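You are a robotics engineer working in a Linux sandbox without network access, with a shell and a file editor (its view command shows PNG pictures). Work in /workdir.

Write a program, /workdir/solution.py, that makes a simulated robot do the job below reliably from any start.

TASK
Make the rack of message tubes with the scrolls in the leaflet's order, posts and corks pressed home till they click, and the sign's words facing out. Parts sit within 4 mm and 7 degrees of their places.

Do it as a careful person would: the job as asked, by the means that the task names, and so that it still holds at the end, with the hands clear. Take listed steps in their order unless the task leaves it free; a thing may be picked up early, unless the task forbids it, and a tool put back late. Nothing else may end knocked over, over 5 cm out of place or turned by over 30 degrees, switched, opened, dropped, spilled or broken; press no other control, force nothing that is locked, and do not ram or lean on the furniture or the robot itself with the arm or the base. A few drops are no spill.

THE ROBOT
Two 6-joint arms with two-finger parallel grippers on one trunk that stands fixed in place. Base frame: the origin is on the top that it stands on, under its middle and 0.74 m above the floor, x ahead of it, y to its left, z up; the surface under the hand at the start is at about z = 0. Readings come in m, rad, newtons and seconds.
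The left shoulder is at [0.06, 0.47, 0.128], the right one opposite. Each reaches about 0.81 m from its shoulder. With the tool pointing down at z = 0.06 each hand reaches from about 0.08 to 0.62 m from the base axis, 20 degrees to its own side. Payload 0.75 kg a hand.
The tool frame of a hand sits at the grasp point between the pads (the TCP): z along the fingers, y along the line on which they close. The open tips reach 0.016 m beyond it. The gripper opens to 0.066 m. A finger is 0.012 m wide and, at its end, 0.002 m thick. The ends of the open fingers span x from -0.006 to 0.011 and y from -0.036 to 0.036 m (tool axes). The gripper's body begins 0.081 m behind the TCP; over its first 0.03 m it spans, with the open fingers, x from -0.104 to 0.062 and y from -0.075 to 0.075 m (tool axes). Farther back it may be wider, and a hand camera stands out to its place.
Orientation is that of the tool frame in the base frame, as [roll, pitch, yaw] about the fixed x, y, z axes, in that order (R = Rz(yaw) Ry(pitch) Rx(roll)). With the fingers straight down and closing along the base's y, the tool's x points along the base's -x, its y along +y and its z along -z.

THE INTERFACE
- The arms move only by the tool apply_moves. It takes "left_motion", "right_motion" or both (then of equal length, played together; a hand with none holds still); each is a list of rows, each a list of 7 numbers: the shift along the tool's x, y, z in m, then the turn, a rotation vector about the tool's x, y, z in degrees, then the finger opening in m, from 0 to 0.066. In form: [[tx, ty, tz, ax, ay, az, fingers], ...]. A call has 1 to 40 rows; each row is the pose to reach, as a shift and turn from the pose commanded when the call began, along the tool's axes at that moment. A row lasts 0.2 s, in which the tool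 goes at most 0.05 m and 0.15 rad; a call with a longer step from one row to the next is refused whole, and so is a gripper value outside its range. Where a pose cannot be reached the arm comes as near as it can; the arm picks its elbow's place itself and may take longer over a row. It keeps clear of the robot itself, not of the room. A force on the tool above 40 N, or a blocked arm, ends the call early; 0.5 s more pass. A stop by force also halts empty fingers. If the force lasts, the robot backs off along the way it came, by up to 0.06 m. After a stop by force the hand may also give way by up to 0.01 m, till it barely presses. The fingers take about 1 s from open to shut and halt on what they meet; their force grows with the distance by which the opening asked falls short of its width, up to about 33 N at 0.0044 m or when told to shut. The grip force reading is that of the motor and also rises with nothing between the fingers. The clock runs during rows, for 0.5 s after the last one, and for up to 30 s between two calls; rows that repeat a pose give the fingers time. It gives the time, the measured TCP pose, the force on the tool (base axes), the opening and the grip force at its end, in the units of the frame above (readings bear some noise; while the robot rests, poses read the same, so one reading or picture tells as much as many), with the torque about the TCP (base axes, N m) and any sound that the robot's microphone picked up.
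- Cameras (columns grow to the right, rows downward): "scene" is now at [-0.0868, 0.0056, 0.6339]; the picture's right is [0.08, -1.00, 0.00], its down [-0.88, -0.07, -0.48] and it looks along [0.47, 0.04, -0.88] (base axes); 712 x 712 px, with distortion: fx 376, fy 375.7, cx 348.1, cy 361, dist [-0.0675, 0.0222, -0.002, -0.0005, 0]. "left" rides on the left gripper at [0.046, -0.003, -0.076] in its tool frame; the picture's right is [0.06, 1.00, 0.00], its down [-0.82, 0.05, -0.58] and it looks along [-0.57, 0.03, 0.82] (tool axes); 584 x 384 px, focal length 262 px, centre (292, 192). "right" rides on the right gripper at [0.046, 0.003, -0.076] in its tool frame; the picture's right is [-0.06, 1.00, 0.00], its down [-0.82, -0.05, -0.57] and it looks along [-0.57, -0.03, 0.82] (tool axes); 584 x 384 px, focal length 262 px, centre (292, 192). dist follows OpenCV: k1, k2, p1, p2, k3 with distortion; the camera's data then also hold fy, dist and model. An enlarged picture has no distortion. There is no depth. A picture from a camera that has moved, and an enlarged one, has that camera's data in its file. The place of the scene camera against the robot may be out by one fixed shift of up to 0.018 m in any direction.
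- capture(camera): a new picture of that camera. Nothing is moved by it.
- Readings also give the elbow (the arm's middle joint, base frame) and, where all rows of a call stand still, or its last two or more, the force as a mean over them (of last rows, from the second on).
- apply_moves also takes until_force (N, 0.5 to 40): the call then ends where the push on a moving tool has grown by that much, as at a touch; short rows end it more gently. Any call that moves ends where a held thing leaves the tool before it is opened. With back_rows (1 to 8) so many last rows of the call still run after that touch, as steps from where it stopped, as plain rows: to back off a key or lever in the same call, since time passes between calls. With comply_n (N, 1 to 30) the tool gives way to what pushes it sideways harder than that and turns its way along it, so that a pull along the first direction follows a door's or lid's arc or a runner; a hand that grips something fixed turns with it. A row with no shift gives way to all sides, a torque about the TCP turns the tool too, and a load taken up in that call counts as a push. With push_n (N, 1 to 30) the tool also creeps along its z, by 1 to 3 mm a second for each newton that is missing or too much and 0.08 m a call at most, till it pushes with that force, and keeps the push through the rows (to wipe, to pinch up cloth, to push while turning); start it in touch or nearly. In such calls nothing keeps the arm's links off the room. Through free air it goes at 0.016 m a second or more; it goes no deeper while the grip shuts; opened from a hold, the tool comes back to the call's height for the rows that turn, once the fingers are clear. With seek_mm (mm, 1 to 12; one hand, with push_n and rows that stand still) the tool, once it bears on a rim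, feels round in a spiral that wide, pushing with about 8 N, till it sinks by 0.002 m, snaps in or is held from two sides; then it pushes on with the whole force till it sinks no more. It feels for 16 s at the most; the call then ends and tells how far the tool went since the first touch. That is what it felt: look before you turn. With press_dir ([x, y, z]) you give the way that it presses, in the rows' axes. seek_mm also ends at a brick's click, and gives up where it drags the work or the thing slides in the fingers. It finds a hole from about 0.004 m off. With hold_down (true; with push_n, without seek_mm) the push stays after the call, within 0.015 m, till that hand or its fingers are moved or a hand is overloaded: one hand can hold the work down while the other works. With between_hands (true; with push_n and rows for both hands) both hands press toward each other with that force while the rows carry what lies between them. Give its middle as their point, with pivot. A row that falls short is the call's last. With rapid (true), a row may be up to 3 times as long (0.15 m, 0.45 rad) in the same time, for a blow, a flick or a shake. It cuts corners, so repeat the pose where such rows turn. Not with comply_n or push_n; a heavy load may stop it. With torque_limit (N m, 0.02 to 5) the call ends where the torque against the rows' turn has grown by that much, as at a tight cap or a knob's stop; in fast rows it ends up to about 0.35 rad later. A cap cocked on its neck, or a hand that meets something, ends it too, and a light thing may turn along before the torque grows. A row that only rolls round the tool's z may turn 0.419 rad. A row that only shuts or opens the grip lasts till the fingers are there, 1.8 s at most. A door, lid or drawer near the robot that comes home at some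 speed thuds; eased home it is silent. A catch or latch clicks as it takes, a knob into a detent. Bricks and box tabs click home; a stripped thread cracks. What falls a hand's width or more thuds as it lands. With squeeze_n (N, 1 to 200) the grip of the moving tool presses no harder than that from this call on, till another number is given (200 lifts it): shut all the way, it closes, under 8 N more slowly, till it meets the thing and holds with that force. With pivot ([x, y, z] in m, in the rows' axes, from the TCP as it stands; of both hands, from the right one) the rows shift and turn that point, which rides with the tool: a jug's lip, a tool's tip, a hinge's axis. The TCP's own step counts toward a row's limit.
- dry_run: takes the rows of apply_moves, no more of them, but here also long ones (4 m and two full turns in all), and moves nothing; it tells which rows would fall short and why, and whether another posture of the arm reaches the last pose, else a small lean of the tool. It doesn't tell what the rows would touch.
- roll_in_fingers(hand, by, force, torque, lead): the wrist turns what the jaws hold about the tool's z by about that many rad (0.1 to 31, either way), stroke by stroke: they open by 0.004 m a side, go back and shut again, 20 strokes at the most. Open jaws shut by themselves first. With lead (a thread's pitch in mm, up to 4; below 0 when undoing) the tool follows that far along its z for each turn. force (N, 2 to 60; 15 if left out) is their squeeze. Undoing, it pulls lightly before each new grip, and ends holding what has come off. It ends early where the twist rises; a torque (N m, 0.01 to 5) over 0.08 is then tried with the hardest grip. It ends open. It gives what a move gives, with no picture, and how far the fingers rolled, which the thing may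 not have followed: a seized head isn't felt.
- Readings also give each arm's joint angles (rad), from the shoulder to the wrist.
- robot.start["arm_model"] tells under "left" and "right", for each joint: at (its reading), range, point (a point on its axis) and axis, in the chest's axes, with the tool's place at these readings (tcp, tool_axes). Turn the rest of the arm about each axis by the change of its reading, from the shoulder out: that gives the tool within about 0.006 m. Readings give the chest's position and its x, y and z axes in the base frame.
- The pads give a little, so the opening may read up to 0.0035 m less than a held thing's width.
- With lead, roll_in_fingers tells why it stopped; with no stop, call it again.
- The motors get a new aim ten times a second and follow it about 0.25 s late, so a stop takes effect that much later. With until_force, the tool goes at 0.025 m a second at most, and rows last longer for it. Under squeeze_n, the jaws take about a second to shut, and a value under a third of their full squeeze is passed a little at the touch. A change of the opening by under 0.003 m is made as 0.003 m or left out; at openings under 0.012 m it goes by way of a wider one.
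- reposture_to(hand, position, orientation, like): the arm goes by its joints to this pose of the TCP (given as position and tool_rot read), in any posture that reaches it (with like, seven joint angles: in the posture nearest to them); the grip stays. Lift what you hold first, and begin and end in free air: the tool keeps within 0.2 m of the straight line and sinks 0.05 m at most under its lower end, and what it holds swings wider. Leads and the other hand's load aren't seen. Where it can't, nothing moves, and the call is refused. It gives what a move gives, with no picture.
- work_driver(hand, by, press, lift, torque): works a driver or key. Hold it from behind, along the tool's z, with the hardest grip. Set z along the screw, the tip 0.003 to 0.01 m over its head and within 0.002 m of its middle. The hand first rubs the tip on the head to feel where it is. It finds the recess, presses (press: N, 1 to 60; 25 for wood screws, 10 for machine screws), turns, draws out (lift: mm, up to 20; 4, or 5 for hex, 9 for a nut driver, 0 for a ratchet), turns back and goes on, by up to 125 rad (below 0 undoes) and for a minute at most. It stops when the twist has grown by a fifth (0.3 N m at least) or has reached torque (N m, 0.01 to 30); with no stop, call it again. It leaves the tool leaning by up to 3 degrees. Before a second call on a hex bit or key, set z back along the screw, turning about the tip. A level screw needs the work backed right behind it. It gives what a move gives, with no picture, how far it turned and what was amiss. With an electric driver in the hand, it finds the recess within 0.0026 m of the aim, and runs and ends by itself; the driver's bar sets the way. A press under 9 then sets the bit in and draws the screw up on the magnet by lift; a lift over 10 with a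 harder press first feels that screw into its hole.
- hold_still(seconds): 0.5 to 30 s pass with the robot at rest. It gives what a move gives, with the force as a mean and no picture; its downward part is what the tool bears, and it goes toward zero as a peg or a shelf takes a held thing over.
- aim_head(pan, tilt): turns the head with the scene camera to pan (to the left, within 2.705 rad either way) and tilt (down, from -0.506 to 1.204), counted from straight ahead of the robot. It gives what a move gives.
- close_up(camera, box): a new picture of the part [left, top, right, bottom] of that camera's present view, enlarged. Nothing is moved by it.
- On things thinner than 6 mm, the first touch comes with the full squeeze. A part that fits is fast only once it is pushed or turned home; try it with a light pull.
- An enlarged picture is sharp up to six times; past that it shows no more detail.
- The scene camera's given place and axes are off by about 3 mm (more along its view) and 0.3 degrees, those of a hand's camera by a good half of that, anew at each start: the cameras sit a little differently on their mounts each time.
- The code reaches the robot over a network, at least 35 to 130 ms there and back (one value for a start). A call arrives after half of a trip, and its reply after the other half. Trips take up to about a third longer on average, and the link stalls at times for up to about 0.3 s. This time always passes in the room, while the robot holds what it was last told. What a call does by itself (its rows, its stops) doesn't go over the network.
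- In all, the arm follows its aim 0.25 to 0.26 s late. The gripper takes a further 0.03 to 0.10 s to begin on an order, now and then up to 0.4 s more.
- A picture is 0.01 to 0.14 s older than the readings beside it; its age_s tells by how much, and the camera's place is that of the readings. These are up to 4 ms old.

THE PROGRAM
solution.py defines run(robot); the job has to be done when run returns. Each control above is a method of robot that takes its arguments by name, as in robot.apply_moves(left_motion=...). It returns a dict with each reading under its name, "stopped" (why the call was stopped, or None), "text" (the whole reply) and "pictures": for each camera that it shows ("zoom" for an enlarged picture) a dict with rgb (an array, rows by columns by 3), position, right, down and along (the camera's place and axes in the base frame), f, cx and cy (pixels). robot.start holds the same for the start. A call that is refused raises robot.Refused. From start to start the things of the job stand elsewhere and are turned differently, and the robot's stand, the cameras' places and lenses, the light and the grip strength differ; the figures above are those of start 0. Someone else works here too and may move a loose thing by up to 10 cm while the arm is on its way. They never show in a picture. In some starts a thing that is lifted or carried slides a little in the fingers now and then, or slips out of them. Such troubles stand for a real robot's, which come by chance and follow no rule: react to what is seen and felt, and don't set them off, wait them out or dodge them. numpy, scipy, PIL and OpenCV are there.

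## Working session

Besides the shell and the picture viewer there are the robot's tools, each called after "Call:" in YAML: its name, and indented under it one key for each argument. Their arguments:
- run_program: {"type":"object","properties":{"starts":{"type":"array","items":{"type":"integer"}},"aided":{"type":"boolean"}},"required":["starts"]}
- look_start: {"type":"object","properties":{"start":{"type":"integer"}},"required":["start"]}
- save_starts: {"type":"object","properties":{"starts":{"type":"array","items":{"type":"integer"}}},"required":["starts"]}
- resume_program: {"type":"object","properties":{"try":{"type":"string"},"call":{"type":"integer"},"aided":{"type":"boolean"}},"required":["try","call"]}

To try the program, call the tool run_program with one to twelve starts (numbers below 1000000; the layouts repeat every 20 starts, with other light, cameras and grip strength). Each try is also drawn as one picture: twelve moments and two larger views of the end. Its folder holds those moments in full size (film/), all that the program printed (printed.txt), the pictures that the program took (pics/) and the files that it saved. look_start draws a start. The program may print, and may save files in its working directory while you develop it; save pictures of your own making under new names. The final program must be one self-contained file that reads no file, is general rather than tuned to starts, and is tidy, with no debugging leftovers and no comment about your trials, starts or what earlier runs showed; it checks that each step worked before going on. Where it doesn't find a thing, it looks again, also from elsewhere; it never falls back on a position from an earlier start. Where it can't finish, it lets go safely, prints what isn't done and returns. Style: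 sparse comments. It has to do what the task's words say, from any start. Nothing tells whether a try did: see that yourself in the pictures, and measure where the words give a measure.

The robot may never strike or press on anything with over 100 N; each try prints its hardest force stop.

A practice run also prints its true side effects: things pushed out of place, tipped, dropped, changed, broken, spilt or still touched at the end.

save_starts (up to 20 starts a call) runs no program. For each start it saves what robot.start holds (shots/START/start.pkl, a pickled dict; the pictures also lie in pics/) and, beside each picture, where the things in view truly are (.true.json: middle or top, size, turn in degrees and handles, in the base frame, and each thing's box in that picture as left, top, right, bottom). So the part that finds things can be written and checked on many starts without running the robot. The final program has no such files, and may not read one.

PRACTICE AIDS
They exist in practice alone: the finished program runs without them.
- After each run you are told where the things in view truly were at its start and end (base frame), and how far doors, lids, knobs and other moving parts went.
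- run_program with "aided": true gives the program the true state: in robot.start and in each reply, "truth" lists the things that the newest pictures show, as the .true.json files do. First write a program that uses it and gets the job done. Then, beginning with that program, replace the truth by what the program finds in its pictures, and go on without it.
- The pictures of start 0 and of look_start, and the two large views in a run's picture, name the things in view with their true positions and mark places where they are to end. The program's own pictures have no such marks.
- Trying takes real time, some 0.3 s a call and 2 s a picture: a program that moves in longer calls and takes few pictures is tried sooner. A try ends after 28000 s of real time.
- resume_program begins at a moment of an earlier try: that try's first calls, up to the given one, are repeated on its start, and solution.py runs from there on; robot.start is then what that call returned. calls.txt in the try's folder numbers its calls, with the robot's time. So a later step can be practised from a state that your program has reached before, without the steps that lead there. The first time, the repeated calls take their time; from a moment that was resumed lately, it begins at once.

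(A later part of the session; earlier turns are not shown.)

```bash
cd /workdir; cat src/e_arm.py src/h_hands.py
```

```text
# ---------------------------------------------------------------- the arms

UPPER_ARM, FOREARM, HAND, CRANK = 0.30594, 0.300, 0.1998, 0.1974
JOINT_LOW = np.array([-2.9, -1.7, 0.55, -1.35, 0.25, -2.9])
JOINT_HIGH = np.array([2.9, 1.15, 2.95, 1.35, 2.1, 2.9])
JOINT_STIFFNESS = np.array([43, 265, 227, 10, 37, 10.4])
# By how much a joint trails its aim: from friction, and for each metre of the hand's lever.
JOINT_FRICTION = np.array([3.7, 9.5, 6.1, 2.5, 4.9, 5.6]) * 1e-3
JOINT_SAG = np.array([0, 47, 22, 140, 48, 0]) * 1e-3
SHOULDER = np.eye(6)[1]
RUN_UP = np.array([8, 0, 0, 12, 0, 12]) * 1e-3
FINGER_TIP, WIDE_OPEN = 0.016, 0.066
# Points on the fingers' rail, the camera, the hand's overhang and the wrist.
GRIPPER_BODY = [
    np.vstack([lattice(np.linspace(-1, 1, 5) * (0.035 - 0.2 * abs(y)), [y], [-0.078, -0.105])
               for y in np.linspace(-0.075, 0.075, 11)]),
    lattice([0.030, 0.046, 0.062], [-0.015, 0, 0.015], [-0.078, -0.100]),
    np.vstack([lattice(np.linspace(-0.104, -0.032, 5), [-0.024, 0, 0.024], [-0.088]),
               lattice([-0.115, -0.032], [-0.024, 0, 0.024], [-0.110, -0.135])]),
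    lattice([-0.04, 0, 0.04], [-0.04, 0, 0.04], [-0.105, -0.14, -0.18, -0.22])]
# Spread of the errors in the joint readings, the shoulder's place, and the camera's place and turn.
CALIBRATION_PRIOR = weights([0.015] * 3, [0.05] * 3, [0.008] * 3, [0.002] * 3, [0.005] * 3)
VIEW_NOISE = inv(weights([0.0002] * 3, [0.0007] * 3))


def forward(q):
    waist = turn(2, q[..., 0])
    R = waist @ turn(1, q[..., 1] + q[..., 2])
    wrist = (waist @ turn(1, q[..., 1] + CRANK))[..., 2] * UPPER_ARM + R[..., 2] * FOREARM
    R = R @ turn(2, q[..., 3]) @ turn(1, q[..., 4]) @ turn(2, q[..., 5])
    return frame(wrist + R[..., 2] * HAND, R)


def inverse(T):
    w = T[..., :3, 3] - T[..., :3, 2] * HAND
    waist, out = np.arctan2(w[..., 1], w[..., 0]), norm(w[..., :2], axis=-1)
    bend = np.arccos(np.clip(((w ** 2).sum(-1) - UPPER_ARM ** 2 - FOREARM ** 2) / (2 * UPPER_ARM * FOREARM), -1, 1))
    upper = np.arctan2(out, w[..., 2]) - np.arctan2(FOREARM * np.sin(bend), UPPER_ARM + FOREARM * np.cos(bend))
    R = np.swapaxes(turn(2, waist) @ turn(1, upper + bend), -1, -2) @ T[..., :3, :3]
    return np.stack([waist, upper - CRANK, bend + CRANK, np.arctan2(R[..., 1, 2], R[..., 0, 2]),
                     np.arccos(np.clip(R[..., 2, 2], -1, 1)), np.arctan2(R[..., 2, 1], -R[..., 2, 0])], -1)


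def jacobian(q, about):
    return offset(forward(q + np.eye(6) * 1e-5) @ frame(about), forward(q) @ frame(about)).T / 1e-5


def lead(q, ways):
    """How far the aim runs ahead of joints that move the given ways (-1 to 1)."""
    sag = -JOINT_SAG * jacobian(q, [0, 0, -0.12])[2]
    return ways * (JOINT_FRICTION + 0.4 * abs(sag)) - sag


def pointing(azimuth, tilt=0.0, roll=0.0):
    return turn(2, azimuth) @ turn(1, np.pi - tilt) @ turn(2, roll)


def finger_points(opening, side):
    points = []
    for back in (0, 0.004, 0.009, 0.015, 0.022, 0.030, 0.040, 0.052, 0.066, 0.078):
        k = min(back / 0.066, 1)
        xs = np.linspace(-0.004 - 0.025 * k, 0.010 + 0.018 * k, 3 + int(3 * k))
        points.append(lattice(xs, side * (opening / 2 + np.array([0, 0.002 + 0.024 * k])), [FINGER_TIP - back]))
    return np.vstack(points)


def gripper_points(opening):
    """Points on the gripper's skin, and the room that each should keep."""
    points = np.vstack([finger_points(opening, -1), finger_points(opening, 1), *GRIPPER_BODY])
    return points, np.clip((FINGER_TIP - points[:, 2]) * 0.06, 0, 0.012)


class Link:
    """The robot's controls; keeps what the microphone picks up."""

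    def __init__(self, robot):
        self.robot, self.start, self.heard = robot, robot.start, ''

    def __call__(self, control, **arguments):
        try:
            reply = getattr(self.robot, control)(**arguments)
        except self.robot.Refused as why:
            raise Setback(str(why))
        self.heard += str(reply.get('heard') or '')
        return reply

    @property
    def clicked(self):
        return 'snap' in self.heard


class Arm:
    def __init__(self, robot, side):
        self.robot, self.side, self.sign = robot, side, 1 if side == 'left' else -1
        self.stand = frame([0.06, 0.47 * self.sign, 0.128])
        self.origin = np.eye(4)
        self.errors, self.covariance, self.views = np.zeros(15), inv(CALIBRATION_PRIOR), []
        self.opening, self.held = WIDE_OPEN, None
        self.read(robot.start)
        self.aim = self.joints
        self.mount = inv(self.stand @ forward(self.joints)) @ stated_pose(robot.start['pictures'][side])
        self.rest = inverse(frame([0.19, -0.02 * self.sign, 0.172], pointing(0)))

    def read(self, reply):
        R = Rotation.from_euler('xyz', reply[self.side + '_tool_rot']).as_matrix()
        self.joints = inverse(inv(self.stand) @ frame(reply[self.side + '_position'], R))
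        self.width = reply[self.side + '_gripper_width']

    def tool(self, q, errors=None):
        errors = self.errors if errors is None else errors
        return frame(errors[6:9]) @ self.origin @ self.stand @ forward(q + errors[:6])

    def camera(self, q, errors):
        return self.tool(q, errors) @ frame(errors[9:12]) @ self.mount @ frame(R=rot(errors[12:]))

    def joints_for(self, T):
        return inverse(inv(frame(self.errors[6:9]) @ self.origin @ self.stand) @ T) - self.errors[:6]

    @property
    def pose(self):
        return self.tool(self.joints)

    @property
    def shoulder(self):
        return (self.origin @ self.stand)[:3, 3] + self.errors[6:9]

    @property
    def lost(self):
        """Whether the fingers have shut on nothing where they held a thing."""
        return self.held is not None and self.width < 1.1 * self.held.radius

    @property
    def parked(self):
        return self.aim is self.rest

    def unhindered(self, q):
        """Whether the elbow keeps off the wall at the table's right end, and the forearm off the trunk."""
        trunk = -self.stand[:3, 3] @ turn(2, q[..., 0])
        wrist = UPPER_ARM * np.sin(q[..., 1] + CRANK) + FOREARM * np.sin(q[..., 1] + q[..., 2])
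        off_trunk = np.hypot(np.maximum(trunk[..., 0] - wrist, 0), trunk[..., 1]) > 0.10
        return off_trunk & (self.shoulder[1] + 0.3 * np.sin(q[..., 0]) * np.sin(q[..., 1]) > 0.062 - TABLE_END)

    def reaches(self, q):
        return ((q > JOINT_LOW) & (q < JOINT_HIGH)).all(-1) & self.unhindered(q)

    def reset(self):
        """Goes to the resting pose, after which the commanded pose is known."""
        T = self.stand @ forward(self.rest)
        self.read(self.robot('reposture_to', hand=self.side, position=T[:3, 3].tolist(),
                             orientation=Rotation.from_matrix(T[:3, :3]).as_euler('xyz').tolist()))
        self.aim = self.rest

    def play(self, aims, **options):
        """One row for each set of joints."""
        for first in range(0, len(aims), 40):
            chunk = np.array(aims[first:first + 40])
            steps = offset(inv(forward(self.aim)) @ forward(chunk), np.eye(4))
            rows = np.c_[steps[:, :3], steps[:, 3:] / DEG, np.full(len(chunk), self.opening)]
            reply = self.robot('apply_moves', **{self.side + '_motion': rows.tolist()}, **options)
            self.read(reply)
            stopped = reply['stopped'] or 'out of reach' in reply['text'] and 'the %s arm fell short' % self.side
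            self.aim = self.joints if stopped else chunk[-1]
            if stopped:
                raise Setback(stopped)

    def sweep(self, vias, step=0.035):
        """Moves the aim through the sets of joints, in rows no longer than the step."""
        aims, last = [], self.aim
        for q in vias:
            poses = forward(np.linspace(last, q, 9))
            travel = offset(poses[1:], poses[:-1])
            n = 8 * max(norm(travel[:, :3], axis=1).max() / step, norm(travel[:, 3:], axis=1).max() / 0.13)
            aims += list(np.linspace(last, q, int(n) + 2)[1:])
            last = q
        self.play(aims)

    def follow(self, path, step):
        """Takes the joints along the path, with the aim leading each by its slack."""
        aims, ways = [], np.zeros(6)
        for a, b in zip(path, path[1:]):
            before, ways = ways, np.clip(ways + (b - a) / 0.004, -1, 1)
            aims += [a + lead(a, ways)] * (not aims or bool(abs(ways - before).max() > 0.7)) + [b + lead(b, ways)]
        self.sweep(aims, step)

    def line(self, goal, step=0.012):
        change = offset(goal, self.pose)
        n = int(max(norm(change[:3]) / step, norm(change[3:]) / 0.08)) + 1
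        path = self.joints_for(nudged(self.pose, np.outer(np.arange(n + 1) / n, change)))
        if abs(np.diff(path, axis=0)).max() > 0.5:
            raise NoRoom('the %s arm has no straight way there' % self.side)
        self.follow(path, 2 * step)

    def peck(self, goal, run_up=True):
        """Rises and comes down on the goal. Joints stick in small steps, so the idle ones take a run-up."""
        top, half, near, end = self.joints_for(lifted(goal, np.array([0.011, 0.007, 0.0035, 0])))
        start = top - np.sign(end - top + 1e-6 * self.sign) * RUN_UP * run_up
        up = self.joints_for(lifted(self.pose, max(0.001, goal[2, 3] + 0.010 - self.pose[2, 3])))
        self.follow([self.joints, up, start, half, half, near, end], 0.03)

    def error(self, goal, about):
        return offset(goal @ frame(about), self.pose @ frame(about))

    def motion(self, about):
        """How a point of the tool shifts and turns with each joint."""
        return np.kron(np.eye(2), self.origin[:3, :3]) @ jacobian(self.joints + self.errors[:6], about)

    @property
    def push(self):
        """The downward force that the shoulder has beyond its friction."""
        beyond = (self.aim - self.joints - lead(self.joints, 1))[1]
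        return beyond * JOINT_STIFFNESS[1] / norm(forward(self.joints)[:2, 3])

    def sink(self, goal, about, force=4.0):
        """Lowers the tool by the shoulder; gives how far above the goal it was held up."""
        for _ in range(25):
            left = -self.error(goal, about)[2]
            if left < 0.0006 or self.push > force:
                break
            slack = max(0, (self.joints + lead(self.joints, 0.5) - self.aim)[1])
            self.play([self.aim + SHOULDER * (slack - min(0.8 * left + 0.0002, 0.004) / self.motion(about)[2, 1])])
        return left

    def bear(self, force, about, track):
        """Has a point of the tool push down with that force, on the upright through the track pose."""
        q = self.joints_for(lifted(track, -self.error(track, about)[2]))
        self.sweep([q + lead(q, SHOULDER) - force * self.motion(about)[2] / JOINT_STIFFNESS], 0.008)

    def relax(self, rows=1):
        """Stops pushing."""
        self.sweep([self.joints + lead(self.joints, 0.3 * SHOULDER)] * rows)

    def grip(self, opening, **options):
        self.opening = opening
        self.play([self.aim], **options)

    def forearm(self):
        """Points about the forearm, in the tool frame."""
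        back = (turn(2, self.joints[3]) @ turn(1, self.joints[4]) @ turn(2, self.joints[5]))[2]
        return np.vstack([lattice(*[[-0.035, 0.035]] * 3) - HAND * UP - length * back for length in (0, 0.22)])

    def mask(self, view, body=False):
        parts = [finger_points(self.width + 0.002, side) for side in (-1, 1)] + [*GRIPPER_BODY, self.forearm()] * body
        clear = np.ones_like(view.free)
        for points in parts:
            view.blot(clear, carry(self.pose, points))
        view.free = view.free * cv2.erode(clear, np.ones((7, 7)))

    def look(self, things, wide=False):
        """A picture by the hand's camera; where it shows the mat well, it also refines the calibration."""
        picture = self.robot('capture', camera=self.side)['pictures'][self.side]
        q = self.joints = inverse(inv(self.stand) @ stated_pose(picture) @ inv(self.mount))
        view = View(picture, self.camera(q, self.errors))
        self.mask(view)
        J = np.stack([offset(self.camera(q, self.errors + e * 1e-5), view.pose) for e in np.eye(15)], 1) / 1e-5
        spread = J @ self.covariance @ J.T + 9 * VIEW_NOISE
        if np.trace(spread[3:, 3:]) > 0.012 ** 2:
            view.match_mat(spread, things)
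            wide = True
        info = None if wide else view.locate(spread, things)
        if info is None:
            info = view.locate(spread + inv(weights([0.004] * 3, [0.008] * 3)), things, (12, 6, 3))
        view.located = info is not None
        if view.located:
            self.views.append((q, view.pose, np.linalg.cholesky(inv(inv(info + np.eye(6)) + VIEW_NOISE))))
            self.calibrate()
        view.pose = self.camera(q, self.errors)
        return view

    def calibrate(self):
        q, seen, root = (np.array(a) for a in zip(*self.views))

        def misfit(errors):
            return np.einsum('ni,nij->nj', offset(self.camera(q, errors), seen), root).ravel()

        for scale in (300.0, 20.0, 4.0):
            self.errors, info = solve(misfit, CALIBRATION_PRIOR / scale ** 2, scale, self.errors, 2)
        self.covariance = inv(info * scale ** 2 + CALIBRATION_PRIOR)


# ---------------------------------------------------------------- handling

SQUEEZE = {'post': 200, 'tube': 22, 'cork': 200, 'scroll': 10, 'plate': 200, 'sign': 200}


def rise(site, arm):
    """Lifts the hand straight up till it clears the parts."""
    hover = site.space(arm.held).hover(arm.pose, lowest(arm.held) if arm.held else 1.0)
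    steps = lifted(arm.pose, np.linspace(0.01, hover[2, 3] - arm.pose[2, 3], 12))
    within = arm.joints_for(steps)[:, 2] > 0.4
    arm.line(steps[max(within.sum() - 1, 0)])


def come_over(site, arm, tool):
    low = lowest(arm.held, tool @ arm.held.seat) if arm.held else 1.0
    joints = arm.joints_for(site.space(arm.held).hover(tool, low))
    site.travel(arm, joints + lead(joints, -0.5 * SHOULDER))


def tool_for(site, arm, thing, pose, hold, care=1.0):
    cost, tools = site.space(thing).rate([arm], thing, pose, hold[None], care)
    if not np.isfinite(cost).all():
        raise NoRoom('no room for the %s hand with the %s' % (arm.side, thing.kind))
    return tools[0, 0]


def alike(kind, pose, near):
    """Of the poses that look like this one, the one turned most like the near one."""
    R = near[:3, :3].T @ pose[:3, :3]
    spin = np.arctan2(R[0, 1] - R[1, 0], R[0, 0] + R[1, 1])
    return pose @ frame(R=turn(2, spin if kind in ROUND else np.pi * round(spin / np.pi)))


def see_hold(site, arm, *also):
    """Measures how the thing sits in the fingers, as it may have slid; gives the views."""
    thing = arm.held
    views = site.watch(thing, *also)
    open_views = [views[0].unmasked()] + views[1:]
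    pads = arm.pose @ frame([PAD_X, 0, GRIP_POINT[thing.kind][1]])
    best = refit(thing, open_views, [], prior_about(thing, pads, [0.001, 0.0015, 0.001], [0.01, 0.015, 0.01]), 0.004)
    firm = pose = thing.pose

    def slide(fitting):
        return fitting(thing, open_views, [], prior_about(thing, pads, [0.005, 0.001, 0.005], [0.015, 0.15, 0.015]), 0.012)

    for pitch in (0, -0.4, 0.4, -0.8, 0.8):
        thing.pose = pads @ frame(R=turn(1, pitch)) @ inv(pads) @ firm
        slid = slide(refit)
        if slid > best + (0.1 if pitch else 0.06):
            best, pose = slid, thing.pose
        if best > enough(thing, 0.55):
            break
    thing.pose = pose
    if thing.kind in UNLIKE_ENDS and slide(refit_ends) and thing.pose[:3, 2] @ pose[:3, 2] < 0:
        raise NoRoom('the %s is held the wrong way round' % thing.kind)
    thing.pose = pose
    return views


def see_thing(site, arm, thing):
    """A close look at a thing that is to be gripped; it may turn out to rest in another way."""
    views = site.watch(thing) if thing.kind in ROUND and not thing.bearer else [arm.look(site.things)]
    if thing.bearer:
        prior = prior_about(thing, thing.pose, [0.002, 0.002, 0.001], [0.06, 0.06, 0.01])
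        borne_out = refit(thing, views, site.things, prior, 0.007)
    else:
        borne_out = refit_ends(thing, views[:1], site.things, rest_prior(thing), 0.007)
    if len(views) > 1 and borne_out < enough(thing, 0.6):
        others = [t for t in site.things + site.stands if t is not thing]
        for rival in find(views, thing.kind, 1, thing.middle[:2] + [[-0.025], [0.025]], others, thing.hue):
            if rival.edge > max(enough(thing, 0.5), support(thing, views, others) + 0.08):
                thing.pose, borne_out = rival.pose, rival.edge
    if borne_out < enough(thing, 0.5 if thing.doubtful else 0.4):
        if thing.bearer is not site.base:
            site.forget(thing)
        raise Setback('the %s is not where it was' % thing.kind)
    thing.doubtful = False


def pick(site, arm, thing, hold):
    """Takes hold of the thing, unless a close look calls for another plan."""
    about = np.array([PAD_X, 0, GRIP_POINT[thing.kind][1]])
    tool = tool_for(site, arm, thing, thing.pose, hold)
    top, expected = carry(thing.pose, thing.corners())[:, 2].max(), thing.pose
    arm.opening = OPENING[thing.kind]
    come_over(site, arm, tool)
    arm.line(lifted(tool, top + 0.035 - tool[2, 3]))
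    if thing.bearer is not site.base:
        see_thing(site, arm, thing)
    if expected[:3, 2] @ thing.pose[:3, 2] < 0.9 or norm(expected[:3, 3] - thing.at()) > 0.015:
        raise NoRoom('the %s lies otherwise than it seemed' % thing.kind)
    tool = tool_for(site, arm, thing, thing.pose, hold)
    arm.line(lifted(tool, top + 0.024 - tool[2, 3]))
    arm.line(lifted(tool, 0.002), 0.008)
    if arm.sink(tool, about, 8.0) > 0.003:
        raise Setback('the fingers met something above the %s' % thing.kind)
    arm.grip(0, squeeze_n=SQUEEZE[thing.kind])
    if not -0.0045 < arm.width - 2 * thing.radius < 0.002:
        raise Setback('the fingers missed the %s' % thing.kind)
    arm.held = thing
    thing.rest_on(arm, tool @ hold)
    up_to_pads = frame(UP * carry(inv(hold), about[None])[0])
    grip = thing.seat @ up_to_pads
    pitch = Rotation.from_matrix(grip[:3, :3] @ hold[:3, :3].T).as_rotvec()[1]
    thing.seat = frame(grip[:3, 3] * [1, 0, 1], turn(1, pitch) @ hold[:3, :3]) @ inv(up_to_pads)


def bring(site, arm, pose, gap, care=1.0, also=()):
    """Carries the held thing to the gap above the pose; gives two views of it there."""
    thing = arm.held
    tool = tool_for(site, arm, thing, pose, thing.seat, care)
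    if norm(arm.error(tool, thing.seat[:3, 3]) * [1, 1, 0, 0.05, 0.05, 0.05]) > 0.012:
        if lowest(thing) < site.space(thing).clear - 0.01:
            rise(site, arm)
        come_over(site, arm, tool)
    elif lowest(thing) < lowest(thing, pose) + gap - 0.008:
        arm.line(lifted(arm.pose, lowest(thing, pose) + gap - lowest(thing)))
    arm.line(lifted(tool, gap))
    return see_hold(site, arm, *also)


def holding(arm, pose):
    """The tool pose, near the present one, that has the held thing at the pose."""
    return alike(arm.held.kind, pose, arm.held.pose) @ inv(arm.held.seat)


def let_go(site, arm, bearer, pose):
    thing, arm.held = arm.held, None
    thing.rest_on(bearer, pose)
    arm.relax()
    arm.grip(OPENING[thing.kind])
    rise(site, arm)


def put_down(site, arm, pose):
    thing = arm.held
    bring(site, arm, pose, 0.022)
    tool, about = holding(arm, pose), thing.seat[:3, 3]
    arm.line(lifted(tool, 0.003), 0.008)
    arm.sink(lifted(tool, -0.004), about, 2.0)
    let_go(site, arm, None, frame([*(thing.at()[:2] - pose[:2, 3]), 0]) @ pose)


def move(site, things, goal, care=1.0, regrip=False):
    """Gets one of the things into a hand that can take it to the goal, putting it down on the way where needed.

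    With no goal it is stood at a free spot. Gives the hand, or None where there is no way.
    """
    for _ in range(8):
        _, thing, arm, hold, pose = plan(site, things, goal, care, regrip and things[0].bearer in site.arms)
        if thing is None:
            return None
        try:
            if not arm.held:
                pick(site, arm, thing, hold)
                rise(site, arm)
            things, regrip = [thing], False
            if pose is not goal:
                put_down(site, arm, pose)
            if pose is goal or goal is None and thing.standing:
                return arm
        except NoRoom:
            rise(site, arm)
    return None


def fetch(site, kind, hue, goal, care):
    """Gets such a part into a hand, after taking away its neighbours if they hem it in."""
    for _ in range(4):
        things = ([arm.held for arm in site.arms if arm.held]
                  or [t for t in site.loose(kind, hue) if norm(t.middle[:2] - goal[:2, 3]) < 0.025] or site.loose(kind, hue))
        if not things:
            raise Setback('no %s is to be seen' % kind)
        arm = things[0].kind == kind and move(site, things, goal, care, site.attempt > 1)
        if arm:
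            return arm
        busy = [arm for arm in site.arms if arm.held]
        if busy:
            set_aside(site, busy[0])
        elif not things[0].bearer:
            if kind == 'scroll':
                things[0].pose = things[0].pose @ FLIPS[kind]
            near = [t for t in site.things if t.kind in ROUND and not t.bearer and t is not things[0]]
            near = sorted((norm(t.middle - things[0].middle), i, t) for i, t in enumerate(near))
            any(move(site, [t], None) for distance, _, t in near if distance < 0.1)
    raise Setback("the %s can't be gripped as it is needed" % kind)


def set_aside(site, arm):
    """Puts what the hand holds on a free spot, turned as it is."""
    thing = arm.held
    for spot, _ in site.space(thing).spots(12):
        try:
            return put_down(site, arm, frame(spot - [*thing.middle[:2], lowest(thing)]) @ thing.pose)
        except NoRoom:
            continue
    raise Setback('there is no place to put the %s down' % thing.kind)
```

```bash
cd /workdir; cat src/f_plan.py src/g_site.py
```

```text
# ---------------------------------------------------------------- planning

# The height on a thing that is gripped, and the tool's z at which that point lies.
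GRIP_POINT = {'post': (0.029, 0.008), 'tube': (0.074, 0.007), 'cork': (0.0165, 0.0115), 'scroll': (0.059, 0.009),
              'plate': (0.003, 0.0125), 'sign': (0.026, 0.013)}
# The height that is gripped where the fingers come from the thing's foot.
FOOT_GRIP = {'post': 0.020, 'tube': 0.011, 'cork': 0.012, 'scroll': 0.020}
# The tool's z at which the axis lies where the fingers come from the side.
SIDE_GRIP = {'post': 0.0118, 'tube': 0.008, 'cork': 0.012, 'scroll': 0.0127}
OPENING = {'post': 0.028, 'tube': 0.035, 'cork': 0.035, 'scroll': 0.024, 'plate': 0.056, 'sign': 0.0125}
PAD_X = 0.003
PITCHES = np.array([-180, -150, -135, -120, -90, -55, -45, -35, -25, -12, 0, 12, 22, 32, 42, 52, 60, 90, 120, 135, 150]) * DEG
TRANSFER_COST = 2.5
# With the elbow straighter than this, the joints' friction reads as a force that may stop the arm.
STRETCHED = 0.8
# By how much the middle of a route may go up, and in toward the shoulder.
DETOURS = ((0, 0), (0.02, 0), (0.04, 0.03), (0.06, 0.07), (0.08, 0.12), (0.10, 0.2), (0.02, -0.04), (0.05, -0.08))


def holds_for(kind):
    """Poses of a thing in the tool frame; at pitch 0 the fingers point at its top."""
    height, depth = GRIP_POINT[kind]
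    if kind in ROUND:
        grips = [(FOOT_GRIP[kind] if abs(p) > 2 else height, SIDE_GRIP[kind] if abs(p) > 0.5 else depth, turn(1, np.pi + p))
                 for p in PITCHES]
    else:
        grips = [(height, depth, turn(1, np.pi + p) @ turn(2, s * np.pi / 2)) for p in PITCHES[7:14] for s in (1, -1)]
    return np.array([frame([PAD_X, 0, z], R) @ frame([0, 0, -h]) for h, z, R in grips])


def pokes_for(kind):
    """Poses of a thing in the tool frame that have the lowest corner of the shut fingers on its top."""
    turns = holds_for(kind)[:, :3, :3]
    turns = turns[turns[:, 2, 2] < -0.8]
    tips = lattice([PAD_X], [0], [FINGER_TIP]) - np.outer(np.sign(turns[:, 0, 2].round(3)), [0.005, 0, 0])
    return frame(tips, turns) @ frame([0, 0, -SOLIDS[kind][-1][2]])


def spins(kind, pose):
    """The poses that look the same as this one."""
    if kind not in ROUND:
        return pose @ frame(R=turn(2, np.array([0, np.pi] if kind == 'plate' else [0])))
    if abs(pose[2, 2]) > 0.9:
        return pose @ frame(R=turn(2, np.arange(36) * 10 * DEG))
    level = unit(np.cross(UP, pose[:3, 2]))
    flat = frame(pose[:3, 3], np.c_[np.cross(level, pose[:3, 2]), level, pose[:3, 2]])
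    return flat @ frame(R=turn(2, np.add.outer([0, 180], [0, -12, 12, -25, 25]).ravel() * DEG))


def end_on(holds):
    """The cost of holds in which the hand's camera looks along the thing, and so can't tell where its foot is."""
    return 4 * np.exp(-(norm(np.cross(holds[:, :3, 2], [-0.48, 0, 0.88]), axis=1) / 0.3) ** 2)


class Space:
    """What the grippers must keep off, the tool poses that have failed, and the height that clears the parts."""

    def __init__(self, things, fixed, mishaps):
        self.mishaps = mishaps
        self.footprints = fixed + [row for t in things for row in t.footprints()]
        self.clear = 0.022 + max([0.06] + [row[-1] for t in things if t.kind != 'leaflet' for row in t.footprints()])

    def hover(self, tools, low=1.0):
        """Raises the tool poses till the fingers and the lowest point of their load clear the parts."""
        return lifted(tools, np.maximum(self.clear - np.minimum(low, tools[..., 2, 3] - 0.018), 0.02))

    def rate(self, arms, thing, pose, holds, care=1.0):
        """For each arm and hold, the cost of coming straight down to the thing at that pose, and the best tool pose."""
        tools = spins(thing.kind, pose) @ inv(holds)[:, None]
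        hovers = self.hover(tools, lowest(thing, pose))
        cost = []
        for arm in arms:
            q, above = arm.joints_for(tools), arm.joints_for(hovers)
            ok = arm.reaches(q) & arm.reaches(above) & (abs(q - above).max(-1) < 1.2) & (tools[..., 2, 2] < -0.45)
            strain = 0.6 * q[..., 3] ** 2 + 0.04 * q[..., 5] ** 2 + np.exp((STRETCHED - above[..., 2]) / 0.1)
            turning = 0.04 * ((tools - arm.pose)[..., :3, :3] ** 2).sum((-1, -2))
            cost.append(np.where(ok, strain + turning + 2 * care * (1 + tools[..., 2, 2]), np.inf))
        cost = np.array(cost) + sum(2 * np.exp(-(((tools - T) * [2.5, 2.5, 4, 18]) ** 2).sum((-1, -2))) for T in self.mishaps)
        ok = np.isfinite(cost).any(0)
        if ok.any():
            points, margin = gripper_points(OPENING[thing.kind])
            P = carry(tools[ok], points)
            room = (distances(self.footprints, P) - margin).min(1)
            ground = (distances([(0, 0, 0, *MAT_HALF, 0, MAT_TOP), (0, 0, 0, 9, 9, 0, 0)], P) - margin).min(1)
            cost[:, ok] += np.exp(np.minimum(1.2 - room / 0.003 + 2 * (room < 0.001), 9)) + np.exp(np.minimum(-ground / 0.001, 9))
            cost[:, ok] += np.where((room > -0.002) & (ground > -0.0015), 0, np.inf)
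        return cost.min(-1), tools[np.arange(len(holds)), cost.argmin(-1)]

    def spots(self, count):
        """Free places well apart, in the scene camera's sight."""
        xy = lattice(np.arange(-0.22, 0.03, 0.01), np.arange(-0.37, 0.375, 0.01))
        low, high = (distances(self.footprints, np.c_[xy, np.full(len(xy), z)]) for z in (0.0, 0.05))
        worth = np.minimum(low, 0.05) + np.minimum(high, 0.06) - 0.03 * abs(xy[:, 1]) - 0.02 * (floor_at(xy) == 0)
        free = (low > 0.024) & (abs((abs(xy) - MAT_HALF).max(1)) > 0.028)
        found = []
        while free.any() and len(found) < count:
            i = np.argmax(np.where(free, worth, -1))
            found.append((np.r_[xy[i], floor_at(xy[i])], min(low[i], abs((abs(xy[i]) - MAT_HALF).max()))))
            free &= norm(xy - xy[i], axis=1) > 0.075
        return found

    def resting_poses(self, thing, upright):
        """Poses in which the thing may be put down for a while: on its foot, or else in the other ways."""
        spots = self.spots(12)
        if upright:
            return [frame(p) for p, _ in spots] if thing.kind != 'scroll' else []
        roomy = [p for p, room in spots if room > thing.length / 2 + 0.012][:4]
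        lying = [frame(p + thing.radius * UP, turn(2, a * DEG) @ turn(1, np.pi / 2)) @ frame([0, 0, -thing.length / 2])
                 for p in roomy for a in range(0, 360, 60)]
        if thing.kind == 'cork':
            return [frame(p + thing.length * UP, turn(0, np.pi)) for p in roomy] + lying
        return lying

    def route(self, arm, goal):
        """Joint vias from the arm's aim to the goal that keep the gripper and its load off the things."""
        points, margin = gripper_points(max(arm.opening, 0.03))
        if arm.held:
            load = carry(arm.held.seat, arm.held.corners())
            points, margin = np.vstack([points, load]), np.r_[margin, np.zeros(len(load))]
        best = None
        for up, inward in DETOURS:
            between = np.linspace(arm.aim, goal, 5)[1:-1]
            T = arm.tool(between)
            vias = arm.joints_for(frame(up * UP + inward * unit((arm.shoulder - T[:, :3, 3]) * [1, 1, 0])) @ T)
            vias = [between[1]] if not up else list(vias[arm.reaches(vias) & (abs(vias - between).max(1) < 1.2)])
            path = np.vstack([np.linspace(a, b, 8) for a, b in zip([arm.aim] + vias, vias + [goal])])[2:-2]
            drooping = np.array([q - lead(q, ways) for q, ways in zip(path, np.sign(np.gradient(path, axis=0)))])
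            room = (distances(self.footprints, carry(arm.tool(drooping), points)) - margin).min()
            room -= 0.01 * (~arm.unhindered(path)).sum()
            if best is None or room > best[0] + 0.002:
                best = room, vias + [goal]
            if room > 0.012:
                break
        return best[1]


def plan(site, things, goal, care=1.0, regrip=False):
    """The first move on the cheapest way of one of the things to the goal, or with no goal onto its foot at a free spot.

    Gives the cost, the thing, the arm, the hold and the pose to take it to.
    """
    first, arms = things[0], site.arms
    holds = holds_for(first.kind)
    # On its stand, the plate leaves room for a deeper grip.
    if first.kind == 'plate' and lowest(first) > MAT_TOP + 0.006:
        holds = lifted(holds, -0.0035)
    if first.bearer in arms:
        holds = np.vstack([holds, first.seat[None]])
        picks = np.full((1, len(arms), len(holds)), np.inf)
        picks[0, arms.index(first.bearer), -1] = 0
    else:
        picks = np.array([site.space(t).rate(arms, t, t.pose, holds)[0] for t in things])
    space = site.space(*things[:len(things) == 1])
    later = site.space(first.bearer in arms and first, ahead=True)
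    ends = [goal] if goal is not None else later.resting_poses(first, True)
    poses, costs = [], []
    for stage in range(3 if first.kind in ROUND and np.isfinite(picks).any() else 1):
        more = ends if stage == 0 else later.resting_poses(first, stage == 1)
        poses += more
        costs += [space.rate(arms, first, pose, holds, care if stage == 0 else 1.0)[0] for pose in more]
        table = np.array(costs).reshape(-1, len(arms), len(holds))
        if goal is not None and first.kind in ROUND:
            table[0] += end_on(holds)
            table[0, :, -1] += 20 * regrip
        to_go = np.where(np.arange(len(poses)) < len(ends), 0, np.inf)
        for _ in range(4):
            onward = table + to_go[:, None, None]
            via = TRANSFER_COST + (table + onward.min(0, initial=np.inf)).min((1, 2))
            to_go = np.minimum(to_go, via)
        total = picks + onward.min(0, initial=np.inf)
        if total.min() < picks.min() + (stage + 1) * (TRANSFER_COST + 1.5 * stage):
            break
    if not np.isfinite(total).any():
        return np.inf, None, None, None, None
    t, a, h = np.unravel_index(total.argmin(), total.shape)
    return total.min(), things[t], arms[a], holds[h], poses[onward[:, a, h].argmin()]


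# ---------------------------------------------------------------- the workplace

WORK_AREA = (np.array([-0.27, -0.52]), np.array([0.28, 0.54]))
# The robot's trunk and its arms' feet, in its own frame: x, y, radius, top.
ROBOT_BODY = [(0.03, 0, 0.03, 0.7), (0.03, 0, 0.055, 0.03)]
ROBOT_BODY += [(0.06, y, r, top) for y in (0.47, -0.47) for r, top in ((0.125, 0.03), (0.08, 0.2))]
# Footprints of the wall at the table's right end, and of what is kept beyond its left end.
NEIGHBOURS = [(0, side * (TABLE_END + 0.2), 0, 0.7, 0.2, 0, top) for side, top in ((-1, 1.0), (1, 0.07))]
FLAT_THINGS = ('base', 'plate', 'tube block', 'scroll block', 'sign')
PARTS = {'post': 2, 'plate': 1, 'tube': 5, 'scroll': 5, 'cork': 5, 'sign': 1}
TUBE_SEAT = BASE_HEIGHT - POCKET_DEPTH
SEAT_HEIGHT = {'post': BASE_HEIGHT, 'plate': BASE_HEIGHT + POST_BODY, 'tube': TUBE_SEAT, 'scroll': TUBE_SEAT + 0.004,
               'cork': TUBE_SEAT + 0.076, 'sign': BASE_HEIGHT - SLOT_DEPTH}
# Where on the leaflet its fifth picture shows the scrolls' upper ends.
PRINTED_SCROLLS = np.linspace([0, 0.183, 0.150], [0, 0.128, 0.143], 5)
HEAD_POSES = ((0.0, 0.9), (0.08, 0.8), (-0.08, 1.0))
# Places of the left hand over the mat (x, y, azimuth, tilt) from which its camera surveys it.
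TOUR = np.array([(-0.10, 0.22, 0, 0), (0.06, 0.25, 0, 0.1), (-0.03, 0.08, -1.5, 0.45), (0.0, 0.28, 1.4, 0),
                 (-0.02, 0.2, 2.0, -0.2)])


class Site:
    """What is known of the table, and the looking that keeps it so."""

    def __init__(self, robot):
        self.robot, self.things, self.stands = Link(robot), [], []
        self.surveys, self.attempt, self.mishaps = 0, 0, []
        self.arms = [Arm(self.robot, side) for side in ('left', 'right')]
        self.origin = np.eye(4)

    def all(self, kind):
        return [t for t in self.things if t.kind == kind]

    def one(self, kind):
        if not self.all(kind):
            raise Setback('the %s is not to be seen' % kind)
        return self.all(kind)[0]

    def loose(self, kind, hue=None):
        """The parts at hand; doubtful ones count only after another search has found no better."""
        things = [t for t in self.all(kind) if t.bearer is not self.base and hue in (None, t.hue)]
        return [t for t in things if not t.doubtful] or things * (self.attempt > 0)

    def mounted(self, kind, y):
        return next((t for t in self.all(kind) if t.bearer is self.base and abs(t.seat[1, 3] - y) < 0.015), None)

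    def place(self, kind, y=0.0):
        """Where such a part ends."""
        return self.base.pose @ frame([SLOT_X if kind == 'sign' else ROW_X, y, SEAT_HEIGHT[kind]])

    def forget(self, thing):
        """Leaves it to the next survey to find the thing."""
        thing.rest_on(None, thing.pose)
        if thing.kind in PARTS:
            self.things.remove(thing)

    def space(self, *without, ahead=False):
        """The room as it is without some things, or as it will be with the rack built."""
        body = [(*(self.origin @ [x, y, 0, 1])[:2], 0, 0, 0, r, top) for x, y, r, top in ROBOT_BODY]
        things = [t for t in self.things if t not in without] + self.stands
        if ahead:
            things += [Thing('plate', self.place('plate'))] + [Thing('cork', self.place('cork', y)) for y in POCKETS]
        return Space(things, body + NEIGHBOURS, self.mishaps)

    def travel(self, arm, joints):
        for other in self.arms:
            if other is not arm:
                self.park(other)
        arm.sweep(self.space(arm.held).route(arm, joints))

    def park(self, arm):
        if not arm.parked:
            arm.sweep(self.space(arm.held).route(arm, arm.rest))
            arm.aim = arm.rest

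    def zoom(self, points, eye):
        """An enlarged picture of the scene camera that takes in the points."""
        d = carry(inv(eye), points)
        uv = d[:, :2] / d[:, 2:]
        middle, half = (uv.min(0) + uv.max(0)) / 2, np.ptp(uv, axis=0).max() / 2
        k1, k2 = self.raw.get('dist', [0, 0])[:2]
        r2 = middle @ middle
        centre = middle * (1 + k1 * r2 + k2 * r2 ** 2) * self.raw['f'] + [self.raw['cx'], self.raw['cy']]
        size = self.raw['rgb'].shape[0]
        half = np.clip(half * self.raw['f'], size / 12, size / 2 - 1)
        centre = np.clip(centre, half, size - half)
        box = np.r_[centre - half, centre + half].round().astype(int).tolist()
        return self.robot('close_up', camera='scene', box=box)['pictures']['zoom']

    def watch(self, *things):
        """Views of the things by the camera of the hand that is out, and last a close one by the scene camera."""
        views = [arm.look(self.things) for arm in self.arms if not arm.parked]
        points = np.vstack([carry(t.pose, t.corners()) for t in things])
        view = View(self.zoom(points.mean(0) + 1.12 * (points - points.mean(0)), self.eye), self.eye)
        for arm in self.arms:
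            arm.mask(view, body=True)
        return views + [view]

    def panorama(self):
        (x0, y0), (x1, y1) = WORK_AREA
        strips = [lattice([x0, x1], [y], [0, 0.04]) for y in np.linspace(y0, y1, 7)[1::2]]
        pictures = [self.zoom(np.vstack([s, s + [0, 0.06, 0], s - [0, 0.06, 0]]), self.eye) for s in strips]
        self.scene = View(stitch(pictures, np.median([p['f'] for p in pictures])), self.eye)
        return self.scene

    def tour(self, arm):
        """Views by a hand's camera, from other places at each survey."""
        views = []
        shift = np.sin(self.surveys * np.array([2.4, 1.3, 4.1, 0.9])) * [0.04, 0.06, 0.5, 0.1]
        for x, y, azimuth, tilt in TOUR + shift:
            joints = arm.joints_for(frame([x, y * arm.sign, 0.21], pointing(azimuth * arm.sign, tilt)))
            if arm.reaches(joints):
                self.travel(arm, joints)
                arm.play([arm.aim])
                views.append(arm.look(self.things, wide=True))
        return [view for view in views if view.located]

    def orient(self):
        """Finds the mat and the larger things, and reads the leaflet; turns the head where one of them fails."""
        for arm in self.arms:
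            arm.reset()
        for pan, tilt in HEAD_POSES:
            self.robot('aim_head', pan=pan, tilt=tilt)
            self.raw = self.robot('capture', camera='scene')['pictures']['scene']
            try:
                self.find_mat()
                for kind in FLAT_THINGS:
                    self.things += find([self.scene], kind, 1, (-MAT_HALF, MAT_HALF), self.things)
                self.base = self.one('base')
                self.stands = [Thing(kind + ' stand', levelled(self.one(kind).pose @ frame([0, y, 0]), MAT_TOP))
                               for kind, y in (('plate', -0.06), ('plate', 0.06), ('sign', 0))]
                return self.find_scrolls()
            except Setback as why:
                print('looking again:', why)
        raise Trouble("the things on the table can't be made out")

    def find_mat(self):
        stated = stated_pose(self.raw)
        view = View(self.zoom(lattice([0.12, 0.72], [-0.45, 0.45], [0, 0.1]), stated), stated)
        xs, ys = np.arange(0, 0.8, 0.003), np.arange(-0.7, 0.7, 0.003)
        cells = lattice(xs, ys, [MAT_TOP])
        teal = view.sample(view.teal * (view.green > 0.12), view.project(cells)).reshape(len(xs), len(ys)) > 0.5
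        teal = cv2.morphologyEx(teal.astype('u1'), cv2.MORPH_OPEN, np.ones((3, 3)))
        count, labels, stats, _ = cv2.connectedComponentsWithStats(teal)
        if count < 2:
            raise Setback('the mat is not to be seen')
        centre, _, angle = cv2.minAreaRect(cells[labels.ravel() == 1 + stats[1:, 4].argmax(), :2].astype('f4'))
        view.pose = inv(frame([*centre, 0], turn(2, ((angle + 45) % 90 - 45) * DEG))) @ stated
        view.locate(inv(weights([0.02] * 3, [0.02] * 3)), [], (16, 8, 4, 2))
        self.eye = view.pose
        if self.panorama().locate(inv(weights([0.01] * 3, [0.01] * 3)), [], (10, 4)) is None:
            raise Setback("the mat's grid can't be made out")
        self.eye = view.pose = self.scene.pose
        origin = self.eye @ inv(stated)
        yaw = turn(2, np.arctan2(origin[1, 0], origin[0, 0]))
        self.origin = frame((self.eye[:3, 3] - yaw @ stated[:3, 3]) * [1, 1, 0], yaw)
        for arm in self.arms:
            arm.origin = self.origin
        self.things = find_leaflet(view)

    def find_scrolls(self):
        block = self.one('scroll block')
        for scroll in in_block('scroll', None, [block]):
            upper = carry(scroll.pose, lattice([0], [-0.002, 0, 0.002], np.linspace(0.042, 0.058, 8)))
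            scroll.hue = tuple(np.median(self.scene.sample(tones(self.scene), self.scene.project(upper)), 0))
            scroll.rest_on(block, scroll.pose)
            self.things.append(scroll)
        self.hues = self.in_order(np.array([t.hue for t in self.all('scroll')]))

    def in_order(self, hues):
        """Sorts the scrolls' colours as the leaflet prints them, from left to right."""
        sheet = self.one('leaflet').pose
        view = View(self.zoom(carry(sheet, PRINTED_SCROLLS), self.eye), self.eye)
        shifts = lattice([0], *[np.arange(-0.005, 0.0051, 0.001)] * 2)
        spots = shifts[:, None, None] + PRINTED_SCROLLS[:, None] + lattice([0], [-0.001, 0, 0.001], [-0.002, 0, 0.002])
        printed = view.sample(np.dstack([view.warmth, view.green]), view.project(carry(sheet, spots))).mean(2)
        printed -= printed.mean(1, keepdims=True)
        printed, real = printed[(printed ** 2).sum((1, 2)).argmax()], hues - hues.mean(0)
        unlike = norm(printed[:, None] / printed.std() - real / real.std(), axis=2)
        order = linear_sum_assignment(unlike)[1]
        if (unlike.argmin(1) != order).sum() > 1:
            raise Setback("the scrolls' order can't be read")
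        return [tuple(hues[k]) for k in order]

    def survey(self):
        """Checks the things that aren't yet in the rack, and finds anew those that are not where they were."""
        views = [self.panorama() if self.surveys else self.scene] + [v for arm in self.arms for v in self.tour(arm)]
        self.surveys += 1
        for thing in [t for t in self.things if not t.bearer and t.kind != 'leaflet']:
            if not thing.doubtful and any(
                    refit(thing, witnesses(thing, views), self.things, rest_prior(thing), reach) > enough(thing, 0.45)
                    for reach in ((0.005,) if thing.kind in ROUND else (0.005, 0.02))):
                continue
            self.forget(thing)
            if thing.riders:
                self.retrace(thing, views)
            elif thing.kind not in PARTS:
                others = [t for t in self.things if thing not in (t, t.bearer)]
                for found in find(views, thing.kind, 1, WORK_AREA, others):
                    thing.pose = found.pose
        for kind in ('plate', 'sign', 'tube', 'post', 'cork'):
            self.search(views, kind, None, PARTS[kind] - len(self.all(kind)))
        for hue in self.hues:
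            self.search(views, 'scroll', hue, 1 - sum(t.hue == hue for t in self.things))

    def retrace(self, thing, views):
        """Finds the half-built rack where it has been shifted to."""
        start, fits = thing.pose, []
        for shift in lattice(*[np.linspace(-0.1, 0.1, 9)] * 2, [0]):
            thing.pose = frame(shift) @ start
            fits.append((refit(thing, views[:1], self.things, rest_prior(thing), 0.018), thing.pose))
        thing.pose = max(fits, key=lambda f: f[0])[1]
        refit(thing, witnesses(thing, views), self.things, rest_prior(thing), 0.005)

    def search(self, views, kind, hue, missing):
        """Looks for missing parts in one view after the other, as one may be hidden from the scene camera."""
        weak, stands = [], self.stands * (kind in ROUND)
        for lead in views:
            order = [lead] + [view for view in views if view is not lead]
            for thing in find(order, kind, missing, WORK_AREA, self.things + stands, hue) if missing > 0 else []:
                thing.doubtful = thing.score < enough(thing, TRUSTED_SCORE)
                (weak if thing.doubtful else self.things).append(thing)
                missing -= not thing.doubtful
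                thing.surety = 0.1 * thing.standing
                refit_ends(thing, witnesses(thing, order), self.things, rest_prior(thing), 0.004)
        for thing in sorted(weak, key=lambda t: -t.score):
            if missing > 0 and not any(clash(views[0], thing, other) for other in self.things):
                self.things.append(thing)
                missing -= 1
```

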